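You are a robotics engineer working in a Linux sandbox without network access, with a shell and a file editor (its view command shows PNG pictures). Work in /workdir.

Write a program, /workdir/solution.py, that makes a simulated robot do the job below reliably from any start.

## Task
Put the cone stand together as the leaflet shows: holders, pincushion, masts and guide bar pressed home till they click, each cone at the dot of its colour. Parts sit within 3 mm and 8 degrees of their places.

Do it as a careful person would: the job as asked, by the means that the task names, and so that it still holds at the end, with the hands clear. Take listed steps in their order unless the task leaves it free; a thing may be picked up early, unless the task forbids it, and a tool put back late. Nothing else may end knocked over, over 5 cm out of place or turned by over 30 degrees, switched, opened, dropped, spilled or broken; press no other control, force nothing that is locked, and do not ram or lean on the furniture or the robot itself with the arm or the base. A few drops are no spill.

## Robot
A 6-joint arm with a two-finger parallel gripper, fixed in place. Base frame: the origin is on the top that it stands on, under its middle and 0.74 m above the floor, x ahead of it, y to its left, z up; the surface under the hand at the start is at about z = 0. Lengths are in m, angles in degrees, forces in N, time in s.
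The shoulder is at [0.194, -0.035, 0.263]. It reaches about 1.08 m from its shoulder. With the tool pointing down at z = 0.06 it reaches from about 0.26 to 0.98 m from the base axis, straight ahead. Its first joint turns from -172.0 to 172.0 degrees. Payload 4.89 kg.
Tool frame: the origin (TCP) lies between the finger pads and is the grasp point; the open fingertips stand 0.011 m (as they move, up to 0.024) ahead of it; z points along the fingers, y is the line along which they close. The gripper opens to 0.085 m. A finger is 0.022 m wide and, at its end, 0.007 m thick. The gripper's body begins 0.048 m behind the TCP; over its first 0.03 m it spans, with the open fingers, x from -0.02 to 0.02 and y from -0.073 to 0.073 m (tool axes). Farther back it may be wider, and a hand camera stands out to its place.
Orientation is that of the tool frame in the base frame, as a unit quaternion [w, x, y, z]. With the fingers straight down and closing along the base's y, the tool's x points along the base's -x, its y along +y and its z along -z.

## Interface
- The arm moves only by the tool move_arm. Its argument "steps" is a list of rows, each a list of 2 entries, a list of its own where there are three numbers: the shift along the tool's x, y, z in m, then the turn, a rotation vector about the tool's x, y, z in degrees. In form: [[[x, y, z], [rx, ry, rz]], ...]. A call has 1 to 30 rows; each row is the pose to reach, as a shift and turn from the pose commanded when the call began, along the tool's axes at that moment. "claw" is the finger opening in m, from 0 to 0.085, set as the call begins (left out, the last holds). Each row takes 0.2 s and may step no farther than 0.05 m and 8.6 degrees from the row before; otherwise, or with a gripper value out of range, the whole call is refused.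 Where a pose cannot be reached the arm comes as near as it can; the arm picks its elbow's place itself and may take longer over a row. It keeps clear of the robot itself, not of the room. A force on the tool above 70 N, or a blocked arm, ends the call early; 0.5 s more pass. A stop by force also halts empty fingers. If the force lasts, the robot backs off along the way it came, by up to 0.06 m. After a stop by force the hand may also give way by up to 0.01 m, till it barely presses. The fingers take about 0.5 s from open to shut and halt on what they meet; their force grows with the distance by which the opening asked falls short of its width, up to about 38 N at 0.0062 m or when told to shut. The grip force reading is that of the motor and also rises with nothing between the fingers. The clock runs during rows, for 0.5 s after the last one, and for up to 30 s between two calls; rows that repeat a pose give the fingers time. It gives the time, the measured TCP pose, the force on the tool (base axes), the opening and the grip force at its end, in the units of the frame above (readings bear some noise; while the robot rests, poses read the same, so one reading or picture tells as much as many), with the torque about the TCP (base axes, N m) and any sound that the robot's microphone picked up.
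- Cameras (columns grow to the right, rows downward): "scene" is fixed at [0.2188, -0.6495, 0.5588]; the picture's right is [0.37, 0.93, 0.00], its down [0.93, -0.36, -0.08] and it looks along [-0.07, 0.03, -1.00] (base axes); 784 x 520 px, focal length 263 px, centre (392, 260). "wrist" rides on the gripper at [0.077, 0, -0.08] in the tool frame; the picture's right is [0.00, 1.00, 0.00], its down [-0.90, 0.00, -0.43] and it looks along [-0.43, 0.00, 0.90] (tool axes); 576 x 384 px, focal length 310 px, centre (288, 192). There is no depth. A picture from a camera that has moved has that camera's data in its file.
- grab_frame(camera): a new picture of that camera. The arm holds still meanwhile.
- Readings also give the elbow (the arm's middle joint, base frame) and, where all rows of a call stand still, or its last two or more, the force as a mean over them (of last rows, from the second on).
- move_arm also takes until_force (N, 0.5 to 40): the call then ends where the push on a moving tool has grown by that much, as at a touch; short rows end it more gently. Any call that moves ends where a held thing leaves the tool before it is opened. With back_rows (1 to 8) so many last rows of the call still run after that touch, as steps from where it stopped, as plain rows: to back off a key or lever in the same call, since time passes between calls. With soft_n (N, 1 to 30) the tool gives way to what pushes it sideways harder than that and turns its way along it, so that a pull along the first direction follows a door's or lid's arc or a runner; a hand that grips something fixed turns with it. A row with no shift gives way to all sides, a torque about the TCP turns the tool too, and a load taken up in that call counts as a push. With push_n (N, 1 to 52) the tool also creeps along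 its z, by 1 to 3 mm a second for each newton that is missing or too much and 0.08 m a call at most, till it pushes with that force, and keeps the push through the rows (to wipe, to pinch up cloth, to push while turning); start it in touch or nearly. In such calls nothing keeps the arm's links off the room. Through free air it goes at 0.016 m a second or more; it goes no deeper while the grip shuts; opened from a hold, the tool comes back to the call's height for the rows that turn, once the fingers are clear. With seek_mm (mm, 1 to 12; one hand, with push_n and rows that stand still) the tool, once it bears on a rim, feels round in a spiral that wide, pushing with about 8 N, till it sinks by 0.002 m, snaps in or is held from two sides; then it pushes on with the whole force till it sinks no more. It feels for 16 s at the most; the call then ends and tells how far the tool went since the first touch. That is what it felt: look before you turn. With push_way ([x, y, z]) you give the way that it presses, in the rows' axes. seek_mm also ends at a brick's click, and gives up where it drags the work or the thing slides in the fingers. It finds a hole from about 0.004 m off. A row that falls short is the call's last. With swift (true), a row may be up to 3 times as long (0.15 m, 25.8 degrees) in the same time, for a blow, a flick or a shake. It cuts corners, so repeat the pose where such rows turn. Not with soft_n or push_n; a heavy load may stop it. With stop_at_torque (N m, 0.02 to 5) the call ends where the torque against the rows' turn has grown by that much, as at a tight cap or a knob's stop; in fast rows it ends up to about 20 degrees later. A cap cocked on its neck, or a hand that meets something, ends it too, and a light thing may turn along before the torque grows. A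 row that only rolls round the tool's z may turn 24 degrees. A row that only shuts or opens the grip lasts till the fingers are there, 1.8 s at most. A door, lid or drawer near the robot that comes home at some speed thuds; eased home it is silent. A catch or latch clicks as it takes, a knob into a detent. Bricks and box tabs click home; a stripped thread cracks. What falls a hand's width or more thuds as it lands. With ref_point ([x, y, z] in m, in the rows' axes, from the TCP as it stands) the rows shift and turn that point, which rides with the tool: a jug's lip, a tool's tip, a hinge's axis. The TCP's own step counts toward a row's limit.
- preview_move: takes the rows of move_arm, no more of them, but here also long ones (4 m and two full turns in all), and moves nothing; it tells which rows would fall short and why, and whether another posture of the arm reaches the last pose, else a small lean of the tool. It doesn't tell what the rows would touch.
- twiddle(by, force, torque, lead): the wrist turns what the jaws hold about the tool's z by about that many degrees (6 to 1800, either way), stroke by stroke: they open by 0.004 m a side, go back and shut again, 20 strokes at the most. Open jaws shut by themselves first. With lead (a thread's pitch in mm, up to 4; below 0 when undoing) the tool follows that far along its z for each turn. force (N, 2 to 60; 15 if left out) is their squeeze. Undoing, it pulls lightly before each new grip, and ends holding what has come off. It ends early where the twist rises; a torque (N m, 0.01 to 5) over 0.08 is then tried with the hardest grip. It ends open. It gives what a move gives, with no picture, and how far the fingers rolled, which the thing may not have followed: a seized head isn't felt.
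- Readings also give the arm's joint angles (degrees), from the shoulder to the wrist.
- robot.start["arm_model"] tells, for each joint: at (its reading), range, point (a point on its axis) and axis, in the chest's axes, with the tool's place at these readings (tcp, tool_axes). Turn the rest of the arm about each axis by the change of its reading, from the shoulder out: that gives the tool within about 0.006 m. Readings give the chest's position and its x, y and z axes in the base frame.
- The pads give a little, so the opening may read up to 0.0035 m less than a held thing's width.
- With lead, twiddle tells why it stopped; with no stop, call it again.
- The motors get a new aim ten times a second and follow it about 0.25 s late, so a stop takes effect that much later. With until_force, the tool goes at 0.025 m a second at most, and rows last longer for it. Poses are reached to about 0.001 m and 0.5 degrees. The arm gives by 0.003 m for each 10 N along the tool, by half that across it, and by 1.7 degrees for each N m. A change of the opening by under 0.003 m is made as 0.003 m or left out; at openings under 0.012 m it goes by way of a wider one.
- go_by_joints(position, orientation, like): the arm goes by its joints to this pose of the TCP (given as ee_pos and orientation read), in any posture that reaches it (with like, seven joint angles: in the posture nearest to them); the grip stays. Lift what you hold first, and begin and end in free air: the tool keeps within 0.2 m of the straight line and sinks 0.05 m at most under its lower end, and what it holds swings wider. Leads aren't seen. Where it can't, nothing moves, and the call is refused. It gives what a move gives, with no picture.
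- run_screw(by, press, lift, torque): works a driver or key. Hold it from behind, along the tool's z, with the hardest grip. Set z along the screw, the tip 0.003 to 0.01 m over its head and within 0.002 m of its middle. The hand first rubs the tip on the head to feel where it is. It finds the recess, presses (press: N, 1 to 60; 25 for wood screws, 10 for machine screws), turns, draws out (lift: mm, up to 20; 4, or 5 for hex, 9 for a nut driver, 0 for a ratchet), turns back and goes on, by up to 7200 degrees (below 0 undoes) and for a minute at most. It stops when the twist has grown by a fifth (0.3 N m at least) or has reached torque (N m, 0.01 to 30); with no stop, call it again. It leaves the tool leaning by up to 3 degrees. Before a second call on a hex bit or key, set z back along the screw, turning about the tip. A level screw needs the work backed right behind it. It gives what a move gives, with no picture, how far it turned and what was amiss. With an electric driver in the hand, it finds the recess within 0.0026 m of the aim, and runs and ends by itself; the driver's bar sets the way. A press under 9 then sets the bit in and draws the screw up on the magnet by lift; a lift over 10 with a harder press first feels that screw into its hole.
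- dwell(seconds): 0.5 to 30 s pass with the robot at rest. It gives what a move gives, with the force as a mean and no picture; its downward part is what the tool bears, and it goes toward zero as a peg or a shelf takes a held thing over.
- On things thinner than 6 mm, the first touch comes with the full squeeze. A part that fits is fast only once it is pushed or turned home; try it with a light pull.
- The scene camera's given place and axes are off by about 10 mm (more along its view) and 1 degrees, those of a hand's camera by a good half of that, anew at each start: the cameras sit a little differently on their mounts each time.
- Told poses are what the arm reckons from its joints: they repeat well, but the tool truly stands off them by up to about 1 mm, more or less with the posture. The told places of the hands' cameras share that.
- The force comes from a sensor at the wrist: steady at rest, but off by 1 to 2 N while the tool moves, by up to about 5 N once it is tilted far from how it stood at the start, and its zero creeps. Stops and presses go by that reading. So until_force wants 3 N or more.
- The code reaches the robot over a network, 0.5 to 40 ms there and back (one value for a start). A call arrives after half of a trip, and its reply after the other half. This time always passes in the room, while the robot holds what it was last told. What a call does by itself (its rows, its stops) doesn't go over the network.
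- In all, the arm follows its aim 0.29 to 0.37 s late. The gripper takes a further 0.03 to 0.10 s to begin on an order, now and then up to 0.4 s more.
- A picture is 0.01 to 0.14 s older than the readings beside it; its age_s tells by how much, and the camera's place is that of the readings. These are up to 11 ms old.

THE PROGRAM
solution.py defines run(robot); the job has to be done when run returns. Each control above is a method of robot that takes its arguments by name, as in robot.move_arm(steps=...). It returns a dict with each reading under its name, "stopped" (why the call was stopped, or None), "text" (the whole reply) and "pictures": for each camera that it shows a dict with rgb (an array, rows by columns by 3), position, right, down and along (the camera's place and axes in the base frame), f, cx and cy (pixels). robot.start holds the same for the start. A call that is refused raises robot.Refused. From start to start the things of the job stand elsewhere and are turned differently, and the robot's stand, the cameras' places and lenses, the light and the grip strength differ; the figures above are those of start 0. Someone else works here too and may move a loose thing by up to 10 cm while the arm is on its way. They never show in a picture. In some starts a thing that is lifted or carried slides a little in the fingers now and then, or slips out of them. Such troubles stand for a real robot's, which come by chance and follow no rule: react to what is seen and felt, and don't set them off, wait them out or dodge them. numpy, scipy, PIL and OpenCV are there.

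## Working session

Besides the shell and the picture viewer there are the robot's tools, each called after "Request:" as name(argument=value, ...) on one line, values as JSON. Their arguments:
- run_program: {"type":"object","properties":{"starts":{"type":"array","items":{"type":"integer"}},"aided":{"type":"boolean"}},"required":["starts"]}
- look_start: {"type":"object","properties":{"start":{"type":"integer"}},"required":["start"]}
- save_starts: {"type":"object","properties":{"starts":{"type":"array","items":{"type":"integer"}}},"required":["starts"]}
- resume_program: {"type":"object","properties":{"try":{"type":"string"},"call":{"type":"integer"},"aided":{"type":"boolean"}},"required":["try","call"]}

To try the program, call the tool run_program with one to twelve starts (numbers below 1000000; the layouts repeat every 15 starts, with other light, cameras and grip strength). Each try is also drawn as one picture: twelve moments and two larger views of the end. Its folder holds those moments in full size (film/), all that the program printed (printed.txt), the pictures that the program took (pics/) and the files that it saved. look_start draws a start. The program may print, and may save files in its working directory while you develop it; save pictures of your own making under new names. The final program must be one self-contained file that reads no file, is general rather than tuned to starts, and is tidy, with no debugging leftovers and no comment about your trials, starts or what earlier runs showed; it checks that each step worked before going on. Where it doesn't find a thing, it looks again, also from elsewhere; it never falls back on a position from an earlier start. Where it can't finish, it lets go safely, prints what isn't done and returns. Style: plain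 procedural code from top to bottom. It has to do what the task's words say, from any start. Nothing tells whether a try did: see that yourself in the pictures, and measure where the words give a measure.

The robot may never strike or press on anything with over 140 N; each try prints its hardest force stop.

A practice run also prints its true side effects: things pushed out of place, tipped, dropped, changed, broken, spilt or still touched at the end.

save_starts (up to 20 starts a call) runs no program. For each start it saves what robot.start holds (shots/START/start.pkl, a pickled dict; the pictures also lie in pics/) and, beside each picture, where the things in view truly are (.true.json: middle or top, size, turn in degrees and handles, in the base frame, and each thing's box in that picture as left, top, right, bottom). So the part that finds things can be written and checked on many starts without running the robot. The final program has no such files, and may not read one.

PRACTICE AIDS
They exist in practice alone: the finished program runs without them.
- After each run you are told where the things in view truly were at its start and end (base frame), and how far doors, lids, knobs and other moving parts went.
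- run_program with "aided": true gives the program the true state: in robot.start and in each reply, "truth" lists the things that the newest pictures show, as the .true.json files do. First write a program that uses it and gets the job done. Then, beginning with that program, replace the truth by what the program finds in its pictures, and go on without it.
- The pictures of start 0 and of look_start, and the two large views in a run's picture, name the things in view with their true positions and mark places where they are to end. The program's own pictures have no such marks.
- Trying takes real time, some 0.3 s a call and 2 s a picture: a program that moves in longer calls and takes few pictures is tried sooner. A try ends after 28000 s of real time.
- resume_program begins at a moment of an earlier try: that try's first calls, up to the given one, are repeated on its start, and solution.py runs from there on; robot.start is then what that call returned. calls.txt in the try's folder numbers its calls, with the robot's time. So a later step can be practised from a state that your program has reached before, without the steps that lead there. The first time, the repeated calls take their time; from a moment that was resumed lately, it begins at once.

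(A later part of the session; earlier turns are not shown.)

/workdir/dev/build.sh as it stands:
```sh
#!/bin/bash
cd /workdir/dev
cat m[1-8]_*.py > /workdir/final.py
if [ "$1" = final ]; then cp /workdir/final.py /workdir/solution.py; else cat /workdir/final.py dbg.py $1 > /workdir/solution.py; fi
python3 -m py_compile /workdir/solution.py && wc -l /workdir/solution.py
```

```bash
cd /workdir/dev && cat m5*.py m6*.py
```

```text
# ---------------------------------------------------------------- looking around

def look():
    """A new view from the hand's camera, in which a held part counts as hiding what is behind it."""
    view = as_view(S['robot'].grab_frame(camera='wrist')['pictures']['wrist'], S['width'])
    if S['held']:
        view['clear'] &= ~covered(view, [dict(S['held'], T=view['tool'] @ S['held']['grip'])], 21)
    return view


def loose_parts():
    return [thing for thing in S['things'] if thing['shape'] in PARTS and 'seat' not in thing and thing is not S['held']]


def note_table(views):
    """Take the table to be what the mat spans in these views, and in earlier ones."""
    spots = grid([-1.3, -1.3], [1.3, 1.3], 0.01)
    like = np.array([pick_pixels(colour_map(view, 'mat'), project(view, spots), np.nan) for view in views], np.float32)
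    votes = np.nansum(like, 0) / (np.isfinite(like).sum(0) + 0.01)
    mat = cv2.morphologyEx((votes > 0.5).astype(np.uint8), cv2.MORPH_OPEN, np.ones((2, 2), np.uint8))
    count, labels, stats, _ = cv2.connectedComponentsWithStats(cv2.dilate(mat, np.ones((5, 5), np.uint8)))
    if count < 2:
        raise Trouble('the table is not in sight')
    points = spots[(labels == 1 + stats[1:, cv2.CC_STAT_AREA].argmax()) & (mat > 0)][:, :2]
    S['table'], S['table box'] = ConvexHull(points).equations, np.array([points.min(0), points.max(0)])


def view_pose(target, azimuth, elevation, distance):
    """Tool poses from which the hand's camera looks at the target, along this azimuth and this far down."""
    R = turn('z', azimuth) @ turn('y', elevation + angle(S['mount'][:3, 2], UP) - 90) @ DOWN
    offset = S['mount'][:3, 3] + S['mount'][:3, 2] * distance[:, None]
    return pose(target - (R @ offset[..., None])[..., 0], R)


def would_see(T, points, thing=None):
    """Which points the hand's camera would show with the tool at T."""
    return in_sight(dict(S['first view'], tool=T), points, thing)


def survey(near=None, radius=1.3, most=10):
    """Take pictures from above till each place on the table, or near a point on it, is in two or three of them."""
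    spots = grid(*(S['table box'] + [[-0.04], [0.04]]), 0.04).reshape(-1, 3) + 0.03 * UP
    spots = spots[(inside_table(spots) > -0.05) & (distance_to(named('robot stand'), spots) > 0.02)]
    if near is not None:
        spots = spots[np.argsort(np.linalg.norm(spots - near, axis=1))[:int(np.pi * (radius / 0.04) ** 2)]]
    rng = S['rng']
    T = view_pose(spots[rng.integers(len(spots), size=700)], rng.uniform(0, 360, 700), rng.uniform(60, 85, 700), np.full(700, 0.45))
    T[:, 2, 3] = 0.36 if near is None else 0.28
    T = T[roomy(T, 0.03)][:150]
    lens = (T @ S['mount'])[:, :3, 3]
    seen = np.array([would_see(t, spots) for t in T]).reshape(len(T), -1) * (np.linalg.norm(spots - lens[:, None], axis=2) < 0.62)
    chosen, count = [], np.zeros(len(spots))
    while len(chosen) < min(most, len(T)) and (len(chosen) < 3 or (count < 2)[seen.any(0)].mean() > 0.02):
        fresh = np.min([np.linalg.norm(lens - lens[k], axis=1) for k in chosen] + [np.full(len(T), 0.15)], 0)
        chosen.append(np.argmax(seen @ 0.3 ** count * fresh))
        count += seen[chosen[-1]]
    views = []
    while chosen:
        k = min(chosen, key=lambda k: effort(T[k]))
        chosen.remove(k)
        if visit(T[k]):
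            views.append(look())
    if not views:
        raise Trouble('there is no place to look from')
    return views


def close_views(target, points, thing, count, distance):
    """Take pictures of a thing's points from near by, each from another side."""
    azimuth, elevation, far = np.array(list(itertools.product(np.arange(0, 360, 20) + S['rng'].uniform(0, 20), (82, 66, 52), (1, 1.25, 1.6)))).T
    T = view_pose(target, azimuth, elevation, far * distance)
    good = roomy(T, 0.02)
    T, far = T[good], far[good]
    merit = np.array([would_see(t, points, thing).mean() for t in T]) - 0.3 * far
    rays = unit((T @ S['mount'])[:, :3, 3] - target)
    views, apart, turned = [], np.full(len(T), 45.), np.full(len(T), 90.)
    while len(views) < count and (merit > -1).any():
        k = np.argmax(merit + apart / 60 + (count > 2) * turned / 200 - 0.15 * effort(T))
        merit[k] = -9
        if visit(T[k]):
            views.append(look())
            apart = np.minimum(apart, np.degrees(np.arccos((rays @ rays[k]).clip(-1, 1))))
            turned = np.minimum(turned, np.degrees(np.arccos((T[:, :3, 0] @ T[k, :3, 0]).clip(-1, 1))))
    if not views:
        raise Trouble('there is no place to look from')
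    return views


def base_marks():
    return np.array([(x, DOT_Y, PLATE_TOP) for x in PIN_X] + [SLOT_SEAT, ROUND_SEAT])


def move_with_base():
    for thing in S['things']:
        if 'seat' in thing:
            thing['T'] = named('base')['T'] @ thing['seat']


def base_views(count):
    base = named('base')
    both_ways = np.vstack([base_marks(), base_marks() * [-1, -1, 1]]) + 0.002 * UP
    return close_views(apply(base['T'], PLATE_TOP * UP), apply(base['T'], base_marks() if S['calibrated'] else both_ways), base, count, 0.25)


def measure_base(views):
    """Find the base in these views, then measure it from near by. The first time this also gives the camera's true place."""
    base, last, mount = named('base'), named('base')['T'], S['mount']
    for thing in S['things']:
        if 'seat' in thing:
            thing['T'] = None
    try:
        if locate(base, views) < 0.2:
            raise Trouble('the base is not in sight')
        if last is not None and base['T'][:3, 0] @ last[:3, 0] < 0:
            base['T'] = base['T'] @ pose([0, 0, 0], turn('z', 180))
        move_with_base()
        close, lens = (base_views(3), []) if S['calibrated'] else (base_views(6), [8, 8, 8, 1, 1, 1])
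        fit(base, views + close, (25, 16, 10, 6, 4), [20, 20, 0.3, 0.01, 0.01, 8] + lens, wanted=['solids'])
        either = [dict(base, T=base['T'] @ pose([0, 0, 0], turn('z', flip))) for flip in (0, 180)]
        base['T'] = None
        base['T'] = max(either, key=lambda guess: support(guess, close, ['marks']))['T']
        move_with_base()
        fit(base, close, (5, 3, 2, 2), [5, 5, 0.3, 0.01, 0.01, 2] + lens, wanted=['marks'])
        if support(base, close, ['marks']) < (0.3 if S['calibrated'] else 0.6):
            raise Trouble('the marks on the base were not made out')
    except Trouble:
        base['T'], S['mount'] = last, mount
        raise
    finally:
        move_with_base()
    return close


def base_stayed(views):
    """Whether the base's marks, as far as these views show them, are where they should be. If so its place is brought up to date."""
    base = named('base')
    before = base['T']
    views = [view for view in views if np.linalg.norm(camera(view)[:3, 3] - before[:3, 3]) < 0.45]
    if sum(len(edges(view, base, 3, ['marks'])[0]) for view in views) < 12:
        return True
    fit(base, views, (5, 3, 2), [1.5, 1.5, 0.1, 0.01, 0.01, 0.3], wanted=['marks'])
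    sure, off = np.concatenate([edges(view, base, 3, ['marks'])[3:] for view in views], 1)
    if (sure * np.exp(-(off / 2) ** 2)).sum() < 0.25 * len(sure):
        base['T'] = before
        return False
    move_with_base()
    return True


def find_base_anew():
    return measure_base(survey(middle(named('base')), 0.25, 5))


def check_base():
    """Make sure of the base's place from near by, and give the views of it."""
    views = base_views(3)
    return views if base_stayed(views) else find_base_anew()


def dot_colours(views):
    """The colours of the base's dots, in the order of the pins."""
    base, hues = named('base'), []
    for dot in apply(base['T'], base_marks()[:4]):
        places = [(view, np.rint(project(view, dot)).astype(int)) for view in views if in_sight(view, dot[None], base)[0]]
        if not places:
            raise Trouble('a dot on the base was not seen')
        hues.append(np.median([hue_of(view['rgb'][v - 1:v + 2, u - 1:u + 2].mean((0, 1))) for view, (u, v) in places], 0))

    def agreement(hue, colour):
        white = np.mean(COLOURS['white'][0], 1)
        return unit((hue - white)[:2]) @ unit((np.mean(COLOURS[colour][0], 1) - white)[:2])

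    return max(itertools.permutations(CONE_COLOURS), key=lambda order: sum(map(agreement, hues, order)))


def learn_table(scene):
    """Find the table, the leaflet, the base, the parts and their boards."""
    S['mat'], S['mount'], S['calibrated'] = mat_hue([scene]), S['told mount'], False
    note_table([scene])
    views = survey()
    S['mat'] = mat_hue(views)
    note_table(views)
    leaflet = named('leaflet')
    if not locate(leaflet, views):
        views += survey()
        locate(leaflet, views)
    close = measure_base(views)
    S['dots'], S['calibrated'] = dot_colours(close), True
    for view in views + close + [S['first view']]:
        view.update(clear=clear_of_fingers(view, OPEN), maps={})
    note_table(views + close)
    if leaflet['T'] is not None:
        settle(leaflet, views, (14, 10, 6))
    for thing in loose_parts():
        locate(thing, views + close)
    boards = [thing for thing in S['things'] if thing['name'] == 'board' and locate(thing, views)]
    masts = [middle(thing) for thing in others() if thing['shape'] in ('lower mast', 'upper mast', 'guide bar')]
    if boards and masts:
        board = min(boards, key=lambda board: np.linalg.norm(middle(board) - np.median(masts, 0)))
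        board['shape'] = 'mast board'
        settle(board, views, (10, 6, 4))


def refresh(views, place):
    """Bring the loose parts around a place up to date with new views."""
    for thing in loose_parts():
        last = thing['T']
        if last is None:
            locate(thing, views, place, 0.15, 2)
            continue
        centre = middle(thing)
        good = [view for view in views if in_sight(view, centre[None], thing)[0]]
        if len(good) > 1 and np.linalg.norm(centre - place) < 0.18 and not locate(thing, good, centre, 0.02, 1):
            if not locate(thing, views, centre, 0.13, 2):
                thing['T'] = last


def views_of(part):
    set_fingers(OPEN)
    return close_views(middle(part), apply(part['T'], skin(part['shape'], 0.02)), part, 2, 0.25 if part['shape'] == 'guide bar' else 0.2)


def study(part):
    """Measure a loose part and its neighbours from near by; search for it where it has gone."""
    for radius in (0, 0.16, 0.3, 1.3, 1.3):
        near = part.get('seen') if radius < 1 else None
        if radius and (near is not None or radius > 1):
            views = survey(near, radius, 4 if radius < 1 else 10)
            part['T'] = None
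            if not base_stayed(views):
                check_base()
            for thing in loose_parts():
                if thing['T'] is None:
                    locate(thing, views, near, radius + 0.05, 6)
        for _ in range(2):
            if part['T'] is not None:
                part['seen'] = middle(part)
                views = views_of(part)
                refresh(views, part['seen'])
                if np.linalg.norm(middle(part) - part['seen']) < 0.03:
                    if locate(part, views, middle(part), 0.02, 2) > 0.4:
                        return
                    break
    part['failures'] += 2
    raise Trouble(f"the {part['name']} cannot be found")


# ---------------------------------------------------------------- choosing grips and places

# Where a part may be gripped, the best first: a point of it, how the fingers are turned from closing along its y, and its width there.
GRIPS = {'holder': [((0, 0, 0.022), ('z', 0), 0.033)],
         'cone': [((0, 0, 0.058), ('z', 0), 0.047), ((0, 0, 0.042), ('z', 0), 0.05), ((0, 0, 0.074), ('z', 0), 0.044)],
         'pincushion': [((0, 0, 0.012), ('z', 0), 0.038)],
         'lower mast': [((0, 0, 0.065), ('z', 0), 0.018), ((0, 0, 0.065), ('z', 90), 0.024)],
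         'upper mast': [((0, 0, 0.05), ('z', 0), 0.015), ((0, 0, 0.05), ('z', 90), 0.021)],
         'guide bar': [((0, 0, 0.015), ('z', 0), 0.0175)]
         + [((x, 0, 0.015), ('x', roll), 0.0145) for roll in (0, 30, -30) for x in (0.069, 0.088)]
         + [((x, 0, 0.015), ('x', 90), 0.0055) for x in (0.069, -0.069)]}
# How far the hand may lean while it puts a part in.
LEAN = {'holder': 21, 'cone': 21, 'pincushion': 61, 'lower mast': 91, 'upper mast': 91, 'guide bar': 91}
APPROACH, LIFT, HOVER = 0.07, 0.017, 0.012
TIGHT, ROOMY = 0.004, 0.012     # the least gap around the hand, and the gap that is sought


def twins(shape, T):
    """The poses in which a part looks just as it does at T."""
    spins = heading(T[2, :2]) + np.arange(0, 360, 15) if is_round(shape) else np.array([0, 180])
    return T @ pose([0, 0, 0], turn('z', spins))


def seat_poses(part):
    """The poses in which a part may sit in a free seat, in the base's frame."""
    return np.concatenate([twins(part['shape'], pose(place)) for place in free_seats(part)])


def spare_places(part, near):
    """Poses in which a part could be left for a while, and how little each is liked."""
    shape = part['shape']
    spots = grid(*S['table box'], 0.02).reshape(-1, 3)
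    free = np.min([inside_table(spots) - 0.02] + [distance_to(thing, spots + 0.01 * UP) for thing in others(part)], 0)
    reach = np.linalg.norm(spots, axis=1)
    merit = np.minimum(free, 0.13) - 0.3 * np.abs(reach - reach.clip(0.5, 0.72)) - 0.04 * np.linalg.norm(spots - near, axis=1)
    merit += S['rng'].uniform(0, 0.005, len(spots))
    poses = []
    for _ in range(2):
        spot = spots[merit.argmax()]
        merit -= np.linalg.norm(spots - spot, axis=1) < 0.08
        poses += [shifted(resting(shape, turn('z', yaw) @ turn('x', a) @ turn('y', b) @ turn('z', flip)), spot)
                  for a, b in STEADY[shape] for yaw in range(0, 360, 30) for flip in (0, 180)]
    poses = np.array(poses)
    tilts = np.array([tilt_of(T) for T in poses])
    dislike = tilts / 15
    if is_round(shape):     # one that is left lying has to be taken next by a hand that leans toward its top
        leaning = turn('z', heading(poses[:, :2, 2].T)) @ turn('y', 30) @ DOWN
        for flip in (0, 180):
            T = pose(placed_points(poses, bounds(shape)[1][None])[:, 0] + 0.02 * UP, leaning @ turn('z', flip))
            dislike += np.minimum(awkwardness(T, part, 0.04, 0.06, 0.02, 80), 4) * (tilts > 60)
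    return poses, dislike


@functools.cache
def grip_poses(shape, point, twist, width, opening):
    """Tool poses, in a part's frame, for one of its grips from all sides; and how little each is liked."""
    balls, itself = hand_balls(opening), dict(shape=shape, T=np.eye(4))
    pad = grid([-0.01, -0.029], [0.01, -0.001], 0.002).reshape(-1, 3)[:, [0, 2, 1]] + UP * fingertip(width)
    depths = [(0.015, 0)] * (shape == 'holder') + [(0.01, 0.15), (0.0055, 0.6), (0.0025, 3)] + [(0.0005, 3.1), (-0.0015, 3.2), (-0.004, 3.4)] * (not is_round(shape))
    poses, dislike = [], []
    for pitch, flip, (depth, risk) in itertools.product(range(0, 181, 10), (0, 180), depths):
        G = backed(pose(point, turn(*twist) @ turn('y', pitch) @ DOWN @ turn('z', flip)), fingertip(width) - depth)
        firm = depth > 0.002 or (distance_to(itself, apply(G, pad)) < 0).mean() > 0.18      # a pad's corner may do on a flat face
        if firm and (distance_to(itself, apply(G, balls[:, :3])) - balls[:, 3]).min() > 0.002:
            poses.append(G)
            dislike.append(risk)
    return np.reshape(poses, (-1, 4, 4)), np.array(dislike)


def awkwardness(T, part, width, opening, rise, lean, leeway=0.15):
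    """How awkward it is to take or leave a part with the tool at these poses; infinite where it cannot be done."""
    stack, T = T.shape[:-2], T.reshape(-1, 4, 4)
    tilt = np.degrees(np.arccos((-T[:, 2, 2]).clip(-1, 1)))
    gap, beyond = np.where((tilt < lean) & in_reach(T, 2), ROOMY, -1.), np.zeros(len(T))
    checks = [(T, opening), (T, width), (shifted(T, rise * UP), width)] + [(backed(T, APPROACH * share), opening) for share in (1, 0.3, 0.6)]
    for poses, fingers in checks:
        good = gap > TIGHT
        gap[good] = np.minimum(gap[good], clearance(poses[good], fingers, [part]))
    good = gap > TIGHT
    beyond[good] = np.maximum(excess(T[good], opening), excess(backed(T[good], APPROACH), opening))
    cost = 3 * (ROOMY - gap) / ROOMY + 40 * beyond + (tilt / 50) ** 2 + tilt / 100 + 0.5 * ~in_reach(T, 12) + 0.2 * effort(T)
    return np.where(good & (beyond <= leeway), cost, np.inf).reshape(stack)


def best_grip(part, goals, dislike, rise, lean, leeway):
    """The best way to take a part so that it can be left at one of the goals: its pose, the tool's pose on it, the width and the opening."""
    shape, least, best = part['shape'], np.inf, None
    same = twins(shape, part['T'])
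    for (rank, (point, twist, width)), play in itertools.product(enumerate(GRIPS[shape]), (0.008, 0.0045)):
        handicap = 0.4 * np.sqrt(rank) + 20 * abs(point[0]) + (play < 0.008)
        if handicap > least:
            continue
        opening = width + 2 * play
        G, cost = grip_poses(shape, point, twist, width, opening)
        taking = awkwardness(same[:, None] @ G, part, width, opening, LIFT, 80, leeway) + 1.5 * np.abs((same[:, None] @ G)[..., 2, 1])
        taking += S['rng'].uniform(0, 0.01 + 0.4 * part['failures'], taking.shape)
        cost = cost + handicap + taking.min(0)
        for k in np.flatnonzero(np.isfinite(cost))[np.argsort(cost[np.isfinite(cost)])]:
            if cost[k] + np.min(dislike) > least:
                break
            total = cost[k] + (awkwardness(goals @ G[k], part, width, width + 0.01, rise, lean) + dislike).min()
            if total < least:
                least, best = total, (same[taking[:, k].argmin()], G[k], width, opening)
    return best


def grip_for_seat(part, leeway):
    shape = part['shape']
    return best_grip(part, named('base')['T'] @ seat_poses(part), 0, ENTRY[shape] + HOVER, LEAN[shape], leeway)


def grip_for_moving(part, leeway):
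    return best_grip(part, *spare_places(part, middle(part)), 0.03, 95 if part['shape'] == 'guide bar' else 72, leeway)


def in_the_way(part, plan, leeway):
    """A loose neighbour that has to go before the plan finds a grip on a part; None if that would not help."""
    places = np.vstack([middle(part), apply(named('base')['T'], free_seats(part))])
    near = sorted(((distance_to(thing, places).min(), k) for k, thing in enumerate(S['things'])
                   if thing['T'] is not None and thing is not part and thing['shape'] in PARTS and 'seat' not in thing))
    near = [S['things'][k] for distance, k in near[:6] if distance < 0.2]
    poses, found = [thing['T'] for thing in near], None
    for thing in near:
        thing['T'] = None
        if plan(part, leeway):
            found = thing
            break
    for thing, T in zip(near, poses):
        thing['T'] = T
    return found


def best_goal(part, goals, dislike, rise, lean):
    """Which of the goals suits the held part best."""
    cost = awkwardness(goals @ inverse(part['grip']), part, S['width'], S['width'] + 0.01, rise, lean) + dislike
    if not np.isfinite(cost.min()):
        raise Trouble(f"the {part['name']} cannot be left anywhere as it is held")
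    return cost.argmin()
```

```bash
cd /workdir/dev && cat m7*.py m8*.py dbg.py lg.sh; ./build.sh
```

```text
# ---------------------------------------------------------------- handling the parts

def set_fingers(opening):
    if abs(S['width'] - opening) > 0.002:
        stay(1, claw=opening)


def take(part, T, G, width, opening):
    """Pick a part up, which lies at T, with the tool at G on it."""
    part['T'] = T
    set_fingers(opening)
    travel(backed(T @ G, APPROACH))
    before, view = middle(part), look()
    fit(part, [view], (5, 3, 2), [2, 2, 0.5, 0.5, 0.5, 1])
    moved = support(part, [view]) < 0.25 or np.linalg.norm(middle(part) - before) > 0.0025
    part['T'] = T
    if moved and np.linalg.norm(part.get('doubted', UP) - before) > 0.003:
        part['doubted'] = before
        raise Trouble(f"the {part['name']} is not where it was")
    if not feel(T @ G, 6, 0.003):
        glide(backed(T @ G, APPROACH))
        raise Trouble(f"the fingers met something on their way to the {part['name']}")
    stay(1, claw=0)
    if not 0.75 * width - 0.0025 < S['width'] < width + 0.005:
        let_go(opening)
        raise Trouble(f"the fingers missed the {part['name']}")
    part.update(T=None, grip=inverse(G), width=S['width'], turned=False)
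    S['held'] = part
    on_base = distance_to(named('base'), T[:3, 3]) < 0.005
    glide(shifted(S['at'], UP * (ENTRY[part['shape']] + 0.01 if on_base else LIFT)))


def let_go(opening):
    """Open the fingers and draw them back."""
    if S['held']:
        S['held']['T'], S['held'] = S['at'] @ S['held']['grip'], None
    stay(1, claw=min(opening, OPEN))
    glide(backed(S['at'], APPROACH))


def check_grip(view):
    """Measure how the held part sits in the fingers; it may have slid out of them or down a little, and swung."""
    part, tool = S['held'], view['tool']
    view = dict(view, clear=clear_of_fingers(view, S['width']), maps={})
    pinch = pose(UP * (fingertip(S['width']) - 0.005))
    ways = [UP] + [-tool[2, :3] * [1, 0, 1]] * int(tool[2, 2] > -0.9)
    slides = [0 * UP] + [length * way for length in (0.006, 0.012, 0.018) for way in ways]
    best = (0, part['grip'])
    for k, (slide, pitch) in enumerate(itertools.product(slides, (0, -8, 8, -18, 18, -32, 32))):
        part['T'] = tool @ pinch @ pose(slide, turn('y', pitch)) @ inverse(pinch) @ part['grip']
        fit(part, [view], (9, 6, 3, 2), [2, 0.5, 3, 2, 5, 1], tool[:3, :3])
        best = max(best, (support(part, [view]) - 0.08 * (k > 0), inverse(tool) @ part['T']), key=lambda pair: pair[0])
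        if best[0] > 0.55:
            break
    part['T'] = None
    if best[0] > 0.28:
        part['grip'] = best[1]
    elif best[0] < 0.1 and part['failures'] < 3:
        part['turned'] = True
        raise Trouble(f"the {part['name']} has turned in the fingers")


def height_over(T):
    return S['at'][2, 3] - T[2, 3]


def rise_to(T, height):
    glide(shifted(S['at'], (height - height_over(T)) * UP))


def snapped(since):
    return S['sounds'][since:][-1:] == ['snap']


def bear_down(force, **options):
    """Push straight down with this force. Tells whether the robot's force limit cut that short."""
    return 'limit' in (stay(3, push_n=force, push_way=(-S['at'][2, :3]).tolist(), **options) or '')


def push_home(home, most, since):
    """Push down ever harder, till a snap is heard or the tool has got past its home pose."""
    force = 10
    while not snapped(since) and force <= most and height_over(home) > -0.003:
        before = S['at']
        if bear_down(force):
            break
        if height_over(before) > -0.002:
            force += 7


def press(part, since):
    """Press a part that stands in its seat home with the fingertips, provided that they meet it at the right height."""
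    shape = part['shape']
    opening = 0.012 if shape == 'holder' else 0       # a holder's pin comes up between the fingers
    top = apply(part['T'], UP * bounds(shape)[0][:, 2].max())
    rise = ENTRY[shape] + HOVER
    T = backed(pose(top, twins(shape, part['T'])[:, :3, :3] @ DOWN), fingertip(opening))
    home = T[awkwardness(shifted(T, HOVER * UP), part, opening, opening, rise, 10).argmin()]
    set_fingers(opening)
    travel(shifted(home, rise * UP))
    met = feel(shifted(home, -0.0045 * UP), 4, STICKS[shape] + 0.0045, 0.002) and height_over(home) > -0.003
    if met:
        push_home(home, 52, since)
    rise_to(home, rise + 0.03)
    if not met:
        raise Trouble(f"the {part['name']} does not stand right in its seat")


def line_up(part):
    """Carry the held part over a seat and set it right by the camera. Gives the seat and the tool's pose with the part home."""
    base, rise, free = named('base'), ENTRY[part['shape']] + HOVER, seat_poses(part)
    for sure in (False, False, True):
        seat = free[best_goal(part, base['T'] @ free, 0, rise, LEAN[part['shape']] + 15)]
        travel(shifted(base['T'] @ seat @ inverse(part['grip']), (rise + 0.015) * UP))
        view, before = look(), base['T']
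        check_grip(view)
        if base_stayed([view]) or sure:
            break
        check_base()
    home = min(twins(part['shape'], base['T'] @ seat) @ inverse(part['grip']), key=lambda T: np.abs(T - S['at'])[:3, :3].sum())
    travel(shifted(home, rise * UP))
    return seat, home


def put_in(part):
    """Put the held part in its seat, and push it home unless it is a cone."""
    shape, rim, as_taken = part['shape'], ENTRY[part['shape']] - 0.003, part['grip']
    by_its_end = shape == 'guide bar' and abs(inverse(as_taken)[0, 3]) > 0.04      # a hard push would turn it in the fingers
    for attempt in range(4):
        if attempt == 2:
            check_base()
        part['grip'] = as_taken
        seat, home = line_up(part)
        since = len(S['sounds'])
        feel(shifted(home, -0.005 * UP), 4, 0.009 if shape == 'cone' else rim + 0.011, 0.002 if by_its_end else 0.005)
        if shape != 'cone' and rim < height_over(home) < rim + 0.008:
            bear_down(3 if by_its_end else 8, seek_mm=4)
        if by_its_end:
            if 0.004 < height_over(home) < rim:
                bear_down(5)
            check_grip(look())
            home = shifted(S['at'], UP * ((named('base')['T'] @ seat)[2, 3] - (S['at'] @ part['grip'])[2, 3]))
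        deep_enough = height_over(home) < (0.004 if shape == 'cone' else 0.006 if by_its_end else rim)
        borne = shape == 'cone' or height_over(home) > (0.008 if shape == 'holder' else -0.0035)
        if snapped(since) or deep_enough and borne:
            break
        rise_to(home, ENTRY[shape] + HOVER)
    else:
        raise Trouble(f"the {part['name']} does not go into its seat")
    if shape != 'cone' and not by_its_end:
        push_home(home, 52 if shape == 'holder' else 38 if angle(home[:3, 2], -UP) < 25 else 10, since)
    let_go(S['width'] + 0.012)
    make_fast(part, seat, since)


def in_place(part, views):
    """Whether the views show a part standing in its seat, home or not."""
    seat, found = part['T'], False
    for lift in np.arange(0, STICKS[part['shape']], 0.009):
        part['T'] = shifted(seat, lift * UP)
        fit(part, views, (6, 4, 2), [3, 3, 3, 2, 2, 2])
        found = found or support(part, views) > 0.3 and seat_under(part) is not None
    part['T'] = seat
    return found


def make_fast(part, seat, since):
    """See to it that a part which was left in a seat is home: by its snap, or else by the camera."""
    part['seat'] = seat
    move_with_base()
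    part['seen'] = middle(part)
    try:
        for pressing in (False,) if part['shape'] == 'cone' else (True, True, False):
            if snapped(since):
                break
            if not in_place(part, [look()]) and not in_place(part, views_of(part)):
                raise Trouble(f"the {part['name']} is not in its seat")
            if pressing:
                press(part, since)
    except Trouble:
        del part['seat']
        raise
    part['sure'] = snapped(since) or part['shape'] == 'cone'


def put_down(part):
    """Leave the held part on a free spot of the mat, as near to upright as the arm can."""
    goals, dislike = spare_places(part, part['seen'])
    goal = goals[best_goal(part, goals, dislike, 0.03, 100)]
    travel(shifted(goal @ inverse(part['grip']), 0.04 * UP))
    check_grip(look())
    T = goal @ inverse(part['grip'])
    travel(shifted(T, 0.015 * UP))
    if not feel(shifted(T, -0.004 * UP), 4, 0.008, 0.002):
        glide(shifted(T, 0.04 * UP))
        raise Trouble(f"something is in the way where the {part['name']} was to be left")
    let_go(S['width'] + 0.016)


def put_down_by_touch(part):
    """Lower the held part onto a free spot of the mat till it touches, however it sits in the fingers."""
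    spots = spare_places(part, part['seen'])[0][[0, -1], :3, 3] * [1, 1, 0]
    T = pose(spots[:, None] + 0.17 * UP, turn('z', np.arange(0, 360, 30)) @ DOWN).reshape(-1, 4, 4)
    travel(T[awkwardness(shifted(T, -0.13 * UP), part, S['width'], S['width'] + 0.02, 0.13, 10).argmin()])
    feel(shifted(S['at'], -0.145 * UP), 4, 0.1)
    part['seen'] = S['at'][:3, 3] * [1, 1, 0]
    let_go(S['width'] + 0.02)
    part['T'] = None


# ---------------------------------------------------------------- the job

def begin(robot):
    S.clear()
    S.update(robot=robot, held=None, sounds=[], stops=[], overhang=OVERHANG, calibrated=False, rng=np.random.default_rng(1))
    note(robot.start)
    S['mount'] = S['told mount'] = inverse(S['at']) @ camera_pose(robot.start['pictures']['wrist'])
    S['first view'] = as_view(robot.start['pictures']['wrist'], OPEN)
    kinds = [dict(name=name, shape=name) for name in ('robot stand', 'leaflet', 'base')] + [dict(name='board', shape='cone board')] * 2
    kinds += [dict(name=f'{colour} cone', shape='cone', colour=colour) for colour in CONE_COLOURS]
    kinds += [dict(name=name, shape=name) for name in ['pincushion', 'lower mast', 'upper mast'] + ['holder'] * 4 + ['guide bar']]
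    S['things'] = [dict(kind, T=None, failures=0, moves=0) for kind in kinds]
    named('robot stand')['T'] = np.eye(4)


def move_aside(part, leeway):
    """Take a part to a free spot, and turn it toward upright. Tells whether there was a way to."""
    grip = grip_for_moving(part, leeway)
    if grip:
        take(part, *grip)
        put_down(part)
        part['moves'] += 1
    return bool(grip)


def advance(part):
    """Bring a loose part a step nearer to its seat: put it in, or set it up for a better grip, or make room around it."""
    study(part)
    if seat_under(part) is not None:
        return make_fast(part, seat_under(part), len(S['sounds']))
    for leeway in (0, 0.05, 0.15):      # how much farther than usual the arm may reach past the table's edge
        grip = grip_for_seat(part, leeway)
        if grip:
            take(part, *grip)
            return put_in(part)
        if part['moves'] < 3 and move_aside(part, leeway):
            return
        neighbour = in_the_way(part, grip_for_moving if part['moves'] < 3 else grip_for_seat, leeway)
        if neighbour and neighbour['moves'] < 3:
            study(neighbour)
            if move_aside(neighbour, leeway):
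                return
    raise Trouble(f"there is no way to grip the {part['name']}")


def recover():
    """After trouble: put down what is still held, or look for it where it fell."""
    part = S['held']
    for by_touch in (False, False, True, True):
        if S['held']:
            part.update(seen=S['at'][:3, 3] * [1, 1, 0], moves=0)
            with contextlib.suppress(Trouble):
                if S['width'] < EMPTY:
                    S['held'] = None
                    study(part)
                elif by_touch or part['turned']:
                    put_down_by_touch(part)
                else:
                    put_down(part)
    if S['held']:
        with contextlib.suppress(Trouble):
            feel(shifted(S['at'], -apply(S['at'], load_points())[:, 2].min() * UP), 4, 0.004)
            let_go(S['width'] + 0.016)
        S['held'] = None


def assemble():
    """Put the loose parts in, in the leaflet's order. Tells whether all went in."""
    for shape in PARTS:
        for _ in range(50):
            waiting = [part for part in loose_parts() if part['shape'] == shape and part['failures'] < 8]
            if not waiting:
                break
            part = min(waiting, key=lambda part: (int(part['failures']), part['T'] is None, part['T'] is not None and tilt_of(part['T']) > 5))
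            try:
                advance(part)
            except Trouble as trouble:
                print(f'Trying again: {trouble}.')
                part['failures'] += 0.3 if S['width'] < EMPTY and S['held'] else 1
                part['moves'] = min(part['moves'], 2)
                recover()
        if any(part['shape'] == shape for part in loose_parts()):
            return False
    return True


def all_there():
    """Look the finished stand over. Parts that are not seen in their places count as loose again."""
    views = check_base()
    for part in [thing for thing in S['things'] if 'seat' in thing and thing['shape'] == 'cone']:
        if not in_place(part, views) and not in_place(part, views_of(part)):
            del part['seat'], part['sure']
    return not loose_parts()


def stand_clear():
    """Lift the hand away from everything."""
    for height in (0.1, 0.05):
        if visit(shifted(S['at'], UP * height)):
            break


def run(robot):
    begin(robot)
    learnt = False
    for _ in range(4):
        try:
            if not learnt:
                learn_table(as_view(robot.start['pictures']['scene']))
                learnt = True
            if not assemble() or all_there():
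                break
        except Trouble as trouble:
            print(f'Trying again: {trouble}.')
    with contextlib.suppress(Trouble):
        stand_clear()
    left = [part['name'] for part in S['things'] if part['shape'] in PARTS and not part.get('sure')]
    print(f"Not done: {', '.join(left)}." if left else 'The cone stand is put together.')


# ======================= DEBUG WRAPPER (practice only)
import pickle, time as _time, sys as _sys
np.set_printoptions(suppress=True, linewidth=220, precision=4)
_log = open('log.txt', 'w', buffering=1); _st = open('states.pkl', 'wb'); _D = dict(call=0, truth=[], t=0, depth=0)
def L(*a): print('%4d %5.0f ' % (_D['call'], _D['t']) + '  ' * _D['depth'], *a, file=_log)
def _tname(t): return {'holder': 'cone holder', 'cone': t.get('colour', '') + ' overlock', 'base': 'stand base'}.get(t['shape'], t['shape'])
def _cmp(t, T=None):
    T = t['T'] if T is None else T
    if T is None: return 'T=None'
    m = apply(T, bounds(t['shape'])[1]); s = 'at %s tilt %.0f' % (np.round(m, 3), tilt_of(T))
    c = [u for u in _D['truth'] if _tname(t) in u['name']]
    if not c: return s
    u = min(c, key=lambda u: np.linalg.norm(m - u['centre']))
    s += ' err %s tilt %.1f/%d' % (np.round((m - u['centre']) * 1000, 1), tilt_of(T), u['tilt'])
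    if not is_round(t['shape']): s += ' yaw %.1f' % ((heading(T[:3, 0]) - u['yaw'] + 90) % 180 - 90)
    return s
class _Spy:
    def __init__(s, r): s.r = r; s.start = r.start; s.Refused = r.Refused
    def __getattr__(s, name):
        def call(**k):
            r = getattr(s.r, name)(**k); _D['call'] += 1; _D['t'] = r.get('time_s', _D['t'])
            if name == 'grab_frame':
                _D['truth'] = r.get('truth') or []
                pickle.dump(dict(call=_D['call'], mount=S['mount'], told=S['told mount'], width=S['width'], mat=S.get('mat'), table=(S.get('table'), S.get('table box')), things=S['things'], held=S['held'], truth=_D['truth'], cal=S['calibrated'],
                                 where=[f.f_code.co_name for f in _frames()], pic={k: v for k, v in r['pictures']['wrist'].items() if k != 'rgb'}), _st); _st.flush()
            else:
                o = {a: round(float(b), 4) for a, b in k.items() if a not in ('steps', 'push_way')}
                extra = [l[:150] for l in r['text'].split('\n') if l.startswith(('heard', 'out of', 'the tool went', 'stopped'))]
                if o or extra: L('.', o, np.round(r['ee_pos'], 4), 'F', np.round(r['wrist_force'], 1), 'w', r['grip_width'], *[e.replace('the force on the tool changed by as much as was asked', 'touch').split('; the commanded')[0] for e in extra])
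            return r
        return call
def _frames():
    f = _sys._getframe()
    while f:
        if not f.f_code.co_name.startswith(('_', 'call', 'wrapped', '<')): yield f
        f = f.f_back
def _wrap(name, pre=None, post=None):
    f = globals()[name]
    def wrapped(*a, **k):
        if pre: L(name, pre(*a))
        _D['depth'] += 1
        try: r = f(*a, **k)
        except Trouble as e:
            if not hasattr(e, 'told'): e.told = 1; L('TROUBLE in', name, e)
            raise
        finally: _D['depth'] -= 1
        if post: L(name, '->', post(r, *a))
        return r
    globals()[name] = wrapped
_nm = lambda p, *a: p['name']
_tl = lambda T: round(angle(T[:3, 2], -UP))
_wrap('advance', lambda p: '==== %s (failures %d)' % (p['name'], p['failures']))
_wrap('study', None, lambda r, p: p['name'] + ' ' + _cmp(p))
_wrap('survey', lambda *a: str(a))
_wrap('measure_base', None, lambda r, v: _cmp(named('base')) + ' marks %.2f' % support(named('base'), r, ['marks']) + ' mount %s' % ((S['mount'] - S['told mount'])[:3, 3] * 1000))
_wrap('learn_table', None, lambda r, v: str(S['dots']) + ''.join('\n            %-12s %s' % (t['name'], _cmp(t).split(' err')[0]) for t in S['things'][1:]))
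_wrap('take', lambda p, T, G, w, o: '%s tool tilt %d at %s open %.3f gap %.1f excess %.0f q %s' % (p['name'], _tl(T @ G), np.round(apply(G, UP * fingertip(w)) * 1000), o, 1000 * clearance(T @ G, o, [p])[0], 1000 * excess(T @ G, o)[0], np.round(joints(T @ G))))
_wrap('put_in', _nm, lambda r, p: 'done')
_wrap('put_down', _nm, lambda r, p, *a: _cmp(p).split(' err')[0])
_wrap('press', _nm)
_wrap('line_up', None, lambda r, p: 'home %s tilt %d' % (r[1][:3, 3], _tl(r[1])))
_wrap('in_place', None, lambda r, p, v: '%s %s support %.2f' % (p['name'], r, support(p, v)) + ' ' + _cmp(p))
_wrap('base_stayed', None, lambda r, v: '%s %s' % (r, _cmp(named('base'))) + ' xy %s' % (named('base')['T'][:2, 3] * 1000))
_wrap('recover', lambda: '')
_wrap('put_down_by_touch', _nm)
_wrap('check_base', lambda: '')
_wrap('in_the_way', None, lambda r, p, f, l: '%s %s %s' % (r and r['name'], f.__name__, l))
_wrap('all_there', None, lambda r: r)
_check_grip = check_grip
def check_grip(view):
    p = S['held']; g = p['grip']; _check_grip(view); d = p['grip'] @ inverse(g); c = bounds(p['shape'])[1]
    v = dict(view, clear=clear_of_fingers(view, S['width']), maps={})
    L('check_grip shift', np.round((apply(p['grip'], c) - apply(g, c)) * 1000, 1), 'turn', np.round(np.degrees(to_rotvec(d[:3, :3])), 1), 'support %.2f' % support(dict(p, T=view['tool'] @ p['grip']), [v]), _cmp(p, view['tool'] @ p['grip']))
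_run = run
def run(robot):
    t0 = _time.process_time()
    _run(_Spy(robot))
    print('calls', _D['call'], 'robot time', _D['t'], 'cpu %.0f' % (_time.process_time() - t0))
#!/bin/bash
# lg.sh run from to
sed -E "s/np.int64//; s/, 'push_way': [^}]*//; s/ +/ /g" /workdir/runs/$1/log.txt | grep -v "^ [0-9]* [0-9]* \. {'claw': 0.0[0-9]*} [^a-z]*F [^a-z]*w [0-9.]*$" | awk -v a=${2:-0} -v b=${3:-99999} '$1+0>=a && $1+0<=b' | cut -c1-${4:-190}
1703 /workdir/solution.py
```

Request:
run_program(starts=[0,1,2,6], aided=true)

```text
start 0: the program ran to its end; ended at 935 s after 426 calls; force stops 0; side effects: none; picture: runs/016_start0/film.png
truly, at the start (base frame, m): cone stand base middle [0.222, -0.48, 0.042], turned -69.0 degrees; red overlock cone middle [0.161, -0.738, 0.058], turned 78.0 degrees; yellow overlock cone middle [0.202, -0.822, 0.058], turned 157.0 degrees; green overlock cone middle [0.049, -0.848, 0.022], turned 93.0 degrees; blue overlock cone middle [0.235, -0.717, 0.058], turned 180.0 degrees; cone holder middle [0.36, -0.831, 0.031], turned -180.0 degrees; cone holder middle [0.36, -0.699, 0.031], turned 180.0 degrees; cone holder middle [0.3, -0.857, 0.024], turned 61.0 degrees; cone holder middle [0.31, -0.746, 0.024], turned 80.0 degrees; green lower mast middle [0.247, -0.201, 0.055], turned 163.0 degrees; white upper mast middle [0.283, -0.087, 0.048], turned 163.0 degrees; thread guide bar middle [0.194, -0.122, 0.024], turned 73.0 degrees; pink pincushion middle [0.361, -0.174, 0.03], turned 163.0 degrees; cone stand leaflet middle [-0.024, -0.456, 0.133], turned 90.0 degrees; cone board middle [0.26, -0.765, 0.005], turned 90.0 degrees
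truly, at the end (base frame, m): cone stand base middle [0.222, -0.48, 0.042], turned -69.0 degrees; red overlock cone middle [0.165, -0.391, 0.071], turned 76.0 degrees; yellow overlock cone middle [0.189, -0.456, 0.071], turned 153.0 degrees; green overlock cone middle [0.213, -0.52, 0.071], turned -71.0 degrees; blue overlock cone middle [0.237, -0.585, 0.071], turned -171.0 degrees; cone holder middle [0.165, -0.391, 0.044], turned 161.0 degrees; cone holder middle [0.237, -0.585, 0.044], turned 168.0 degrees; green lower mast middle [0.267, -0.463, 0.074], turned -70.0 degrees; white upper mast middle [0.267, -0.463, 0.152], turned -70.0 degrees; thread guide bar middle [0.267, -0.463, 0.198], turned 111.0 degrees; pink pincushion middle [0.298, -0.558, 0.044], turned 130.0 degrees; cone stand leaflet middle [-0.024, -0.456, 0.133], turned 90.0 degrees; mast board middle [0.28, -0.149, 0.01], turned 73.0 degrees
Trying again: the fingers missed the holder.
The cone stand is put together.
calls 426 robot time 934.5 cpu 97

start 1: the program ran to its end; ended at 959 s after 443 calls; force stops 0; side effects: none; picture: runs/016_start1/film.png
truly, at the start (base frame, m): cone stand base middle [0.47, 0.228, 0.042], turned -128.0 degrees; red overlock cone middle [0.233, 0.39, 0.058], turned 90.0 degrees; yellow overlock cone middle [0.152, 0.312, 0.058], turned -16.0 degrees; green overlock cone middle [0.137, 0.39, 0.058], turned 90.0 degrees; blue overlock cone middle [0.265, 0.303, 0.058], turned -81.0 degrees; cone holder middle [0.057, 0.202, 0.018], turned -141.0 degrees; cone holder middle [0.281, 0.205, 0.024], turned 120.0 degrees; cone holder middle [0.013, 0.268, 0.015], turned 29.0 degrees; cone holder middle [0.174, 0.232, 0.024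], turned 141.0 degrees; green lower mast middle [0.717, 0.319, 0.055], turned 95.0 degrees; white upper mast middle [0.837, 0.329, 0.048], turned 95.0 degrees; thread guide bar middle [0.77, 0.399, 0.024], turned 5.0 degrees; pink pincushion middle [0.736, 0.118, 0.021], turned -136.0 degrees; cone stand leaflet middle [0.407, 0.555, 0.133], turned -4.0 degrees; mast board middle [0.778, 0.309, 0.01], turned 5.0 degrees
truly, at the end (base frame, m): cone stand base middle [0.47, 0.228, 0.042], turned -128.0 degrees; red overlock cone middle [0.516, 0.323, 0.071], turned 65.0 degrees; yellow overlock cone middle [0.474, 0.269, 0.071], turned -52.0 degrees; green overlock cone middle [0.432, 0.214, 0.071], turned 0.0 degrees; blue overlock cone middle [0.389, 0.16, 0.071], turned -100.0 degrees; cone holder middle [0.431, 0.214, 0.044], turned 38.0 degrees; cone holder middle [0.389, 0.159, 0.044], turned -59.0 degrees; cone holder middle [0.473, 0.268, 0.044], turned 124.0 degrees; green lower mast middle [0.508, 0.198, 0.074], turned 52.0 degrees; white upper mast middle [0.508, 0.198, 0.152], turned 52.0 degrees; thread guide bar middle [0.508, 0.198, 0.198], turned 52.0 degrees; pink pincushion middle [0.443, 0.122, 0.044], turned -144.0 degrees
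The cone stand is put together.
calls 443 robot time 958.5 cpu 91

start 2: the program ran to its end; ended at 1024 s after 473 calls; force stops 0; side effects: none; picture: runs/016_start2/film.png
truly, at the start (base frame, m): cone stand base middle [0.312, -0.48, 0.042], turned -40.0 degrees; red overlock cone middle [0.16, -0.717, 0.058], turned 180.0 degrees; yellow overlock cone middle [0.235, -0.813, 0.058], turned 180.0 degrees; green overlock cone middle [0.16, -0.813, 0.058], turned 180.0 degrees; blue overlock cone middle [0.233, -0.693, 0.058], turned -93.0 degrees; cone holder middle [0.357, -0.819, 0.024], turned 54.0 degrees; cone holder middle [0.354, -0.75, 0.024], turned 134.0 degrees; cone holder middle [0.298, -0.831, 0.031], turned 180.0 degrees; cone holder middle [0.298, -0.699, 0.031], turned 180.0 degrees; green lower mast middle [0.23, -0.257, 0.055], turned 175.0 degrees; white upper mast middle [0.24, -0.138, 0.048], turned 175.0 degrees; thread guide bar middle [0.16, -0.191, 0.024], turned 85.0 degrees; pink pincushion middle [0.436, -0.211, 0.021], turned -105.0 degrees; cone stand leaflet middle [-0.015, -0.48, 0.133], turned 90.0 degrees; cone board middle [0.26, -0.765, 0.005], turned 90.0 degrees
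truly, at the end (base frame, m): cone stand base middle [0.312, -0.479, 0.042], turned -40.0 degrees; red overlock cone middle [0.218, -0.43, 0.071], turned -174.0 degrees; yellow overlock cone middle [0.271, -0.474, 0.071], turned -176.0 degrees; green overlock cone middle [0.325, -0.519, 0.071], turned 152.0 degrees; blue overlock cone middle [0.377, -0.563, 0.071], turned -81.0 degrees; cone holder middle [0.271, -0.474, 0.044], turned -111.0 degrees; cone holder middle [0.324, -0.518, 0.044], turned -172.0 degrees; cone holder middle [0.378, -0.562, 0.044], turned -163.0 degrees; green lower mast middle [0.342, -0.442, 0.074], turned 141.0 degrees; white upper mast middle [0.342, -0.442, 0.152], turned 141.0 degrees; thread guide bar middle [0.342, -0.442, 0.198], turned 140.0 degrees; pink pincushion middle [0.417, -0.509, 0.044], turned 73.0 degrees; cone stand leaflet middle [-0.015, -0.48, 0.133], turned 90.0 degrees; cone board middle [0.26, -0.765, 0.005], turned 90.0 degrees; mast board middle [0.25, -0.199, 0.01], turned 85.0 degrees
Trying again: the fingers missed the pincushion.
Trying again: the pincushion slipped out of the fingers.
Trying again: the yellow cone slipped out of the fingers.
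Trying again: the guide bar slipped out of the fingers.
The cone stand is put together.
calls 473 robot time 1023.8 cpu 113

start 6: the program ran to its end; ended at 1026 s after 476 calls; force stops 0; side effects: none; picture: runs/016_start6/film.png
truly, at the start (base frame, m): cone stand base middle [0.301, -0.475, 0.042], turned -148.0 degrees; red overlock cone middle [0.16, -0.717, 0.058], turned 180.0 degrees; yellow overlock cone middle [0.235, -0.813, 0.058], turned 180.0 degrees; green overlock cone middle [0.091, -0.918, 0.022], turned -12.0 degrees; blue overlock cone middle [0.235, -0.717, 0.058], turned 180.0 degrees; cone holder middle [0.355, -0.864, 0.024], turned 164.0 degrees; cone holder middle [0.351, -0.731, 0.024], turned 157.0 degrees; cone holder middle [0.298, -0.831, 0.031], turned 180.0 degrees; cone holder middle [0.298, -0.699, 0.031], turned 180.0 degrees; green lower mast middle [0.252, -0.25, 0.055], turned 176.0 degrees; white upper mast middle [0.26, -0.13, 0.048], turned 176.0 degrees; thread guide bar middle [0.182, -0.185, 0.024], turned 86.0 degrees; pink pincushion middle [0.497, -0.223, 0.02], turned 73.0 degrees; mast board middle [0.271, -0.191, 0.01], turned 86.0 degrees
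truly, at the end (base frame, m): cone stand base middle [0.301, -0.475, 0.042], turned -148.0 degrees; red overlock cone middle [0.378, -0.402, 0.071], turned -161.0 degrees; yellow overlock cone middle [0.319, -0.438, 0.071], turned -178.0 degrees; green overlock cone middle [0.26, -0.475, 0.071], turned 63.0 degrees; blue overlock cone middle [0.202, -0.511, 0.071], turned 175.0 degrees; cone holder middle [0.319, -0.438, 0.044], turned -7.0 degrees; cone holder middle [0.26, -0.475, 0.044], turned -177.0 degrees; green lower mast middle [0.327, -0.516, 0.074], turned -148.0 degrees; white upper mast middle [0.327, -0.516, 0.152], turned -148.0 degrees; thread guide bar middle [0.327, -0.516, 0.198], turned 32.0 degrees; pink pincushion middle [0.24, -0.565, 0.044], turned -96.0 degrees; cone stand leaflet middle [-0.015, -0.48, 0.133], turned 90.0 degrees; mast board middle [0.271, -0.191, 0.01], turned 86.0 degrees; cone board middle [0.26, -0.765, 0.005], turned 90.0 degrees
Trying again: the holder slipped out of the fingers.
Trying again: the blue cone slipped out of the fingers.
The cone stand is put together.
calls 476 robot time 1026.2 cpu 103
```

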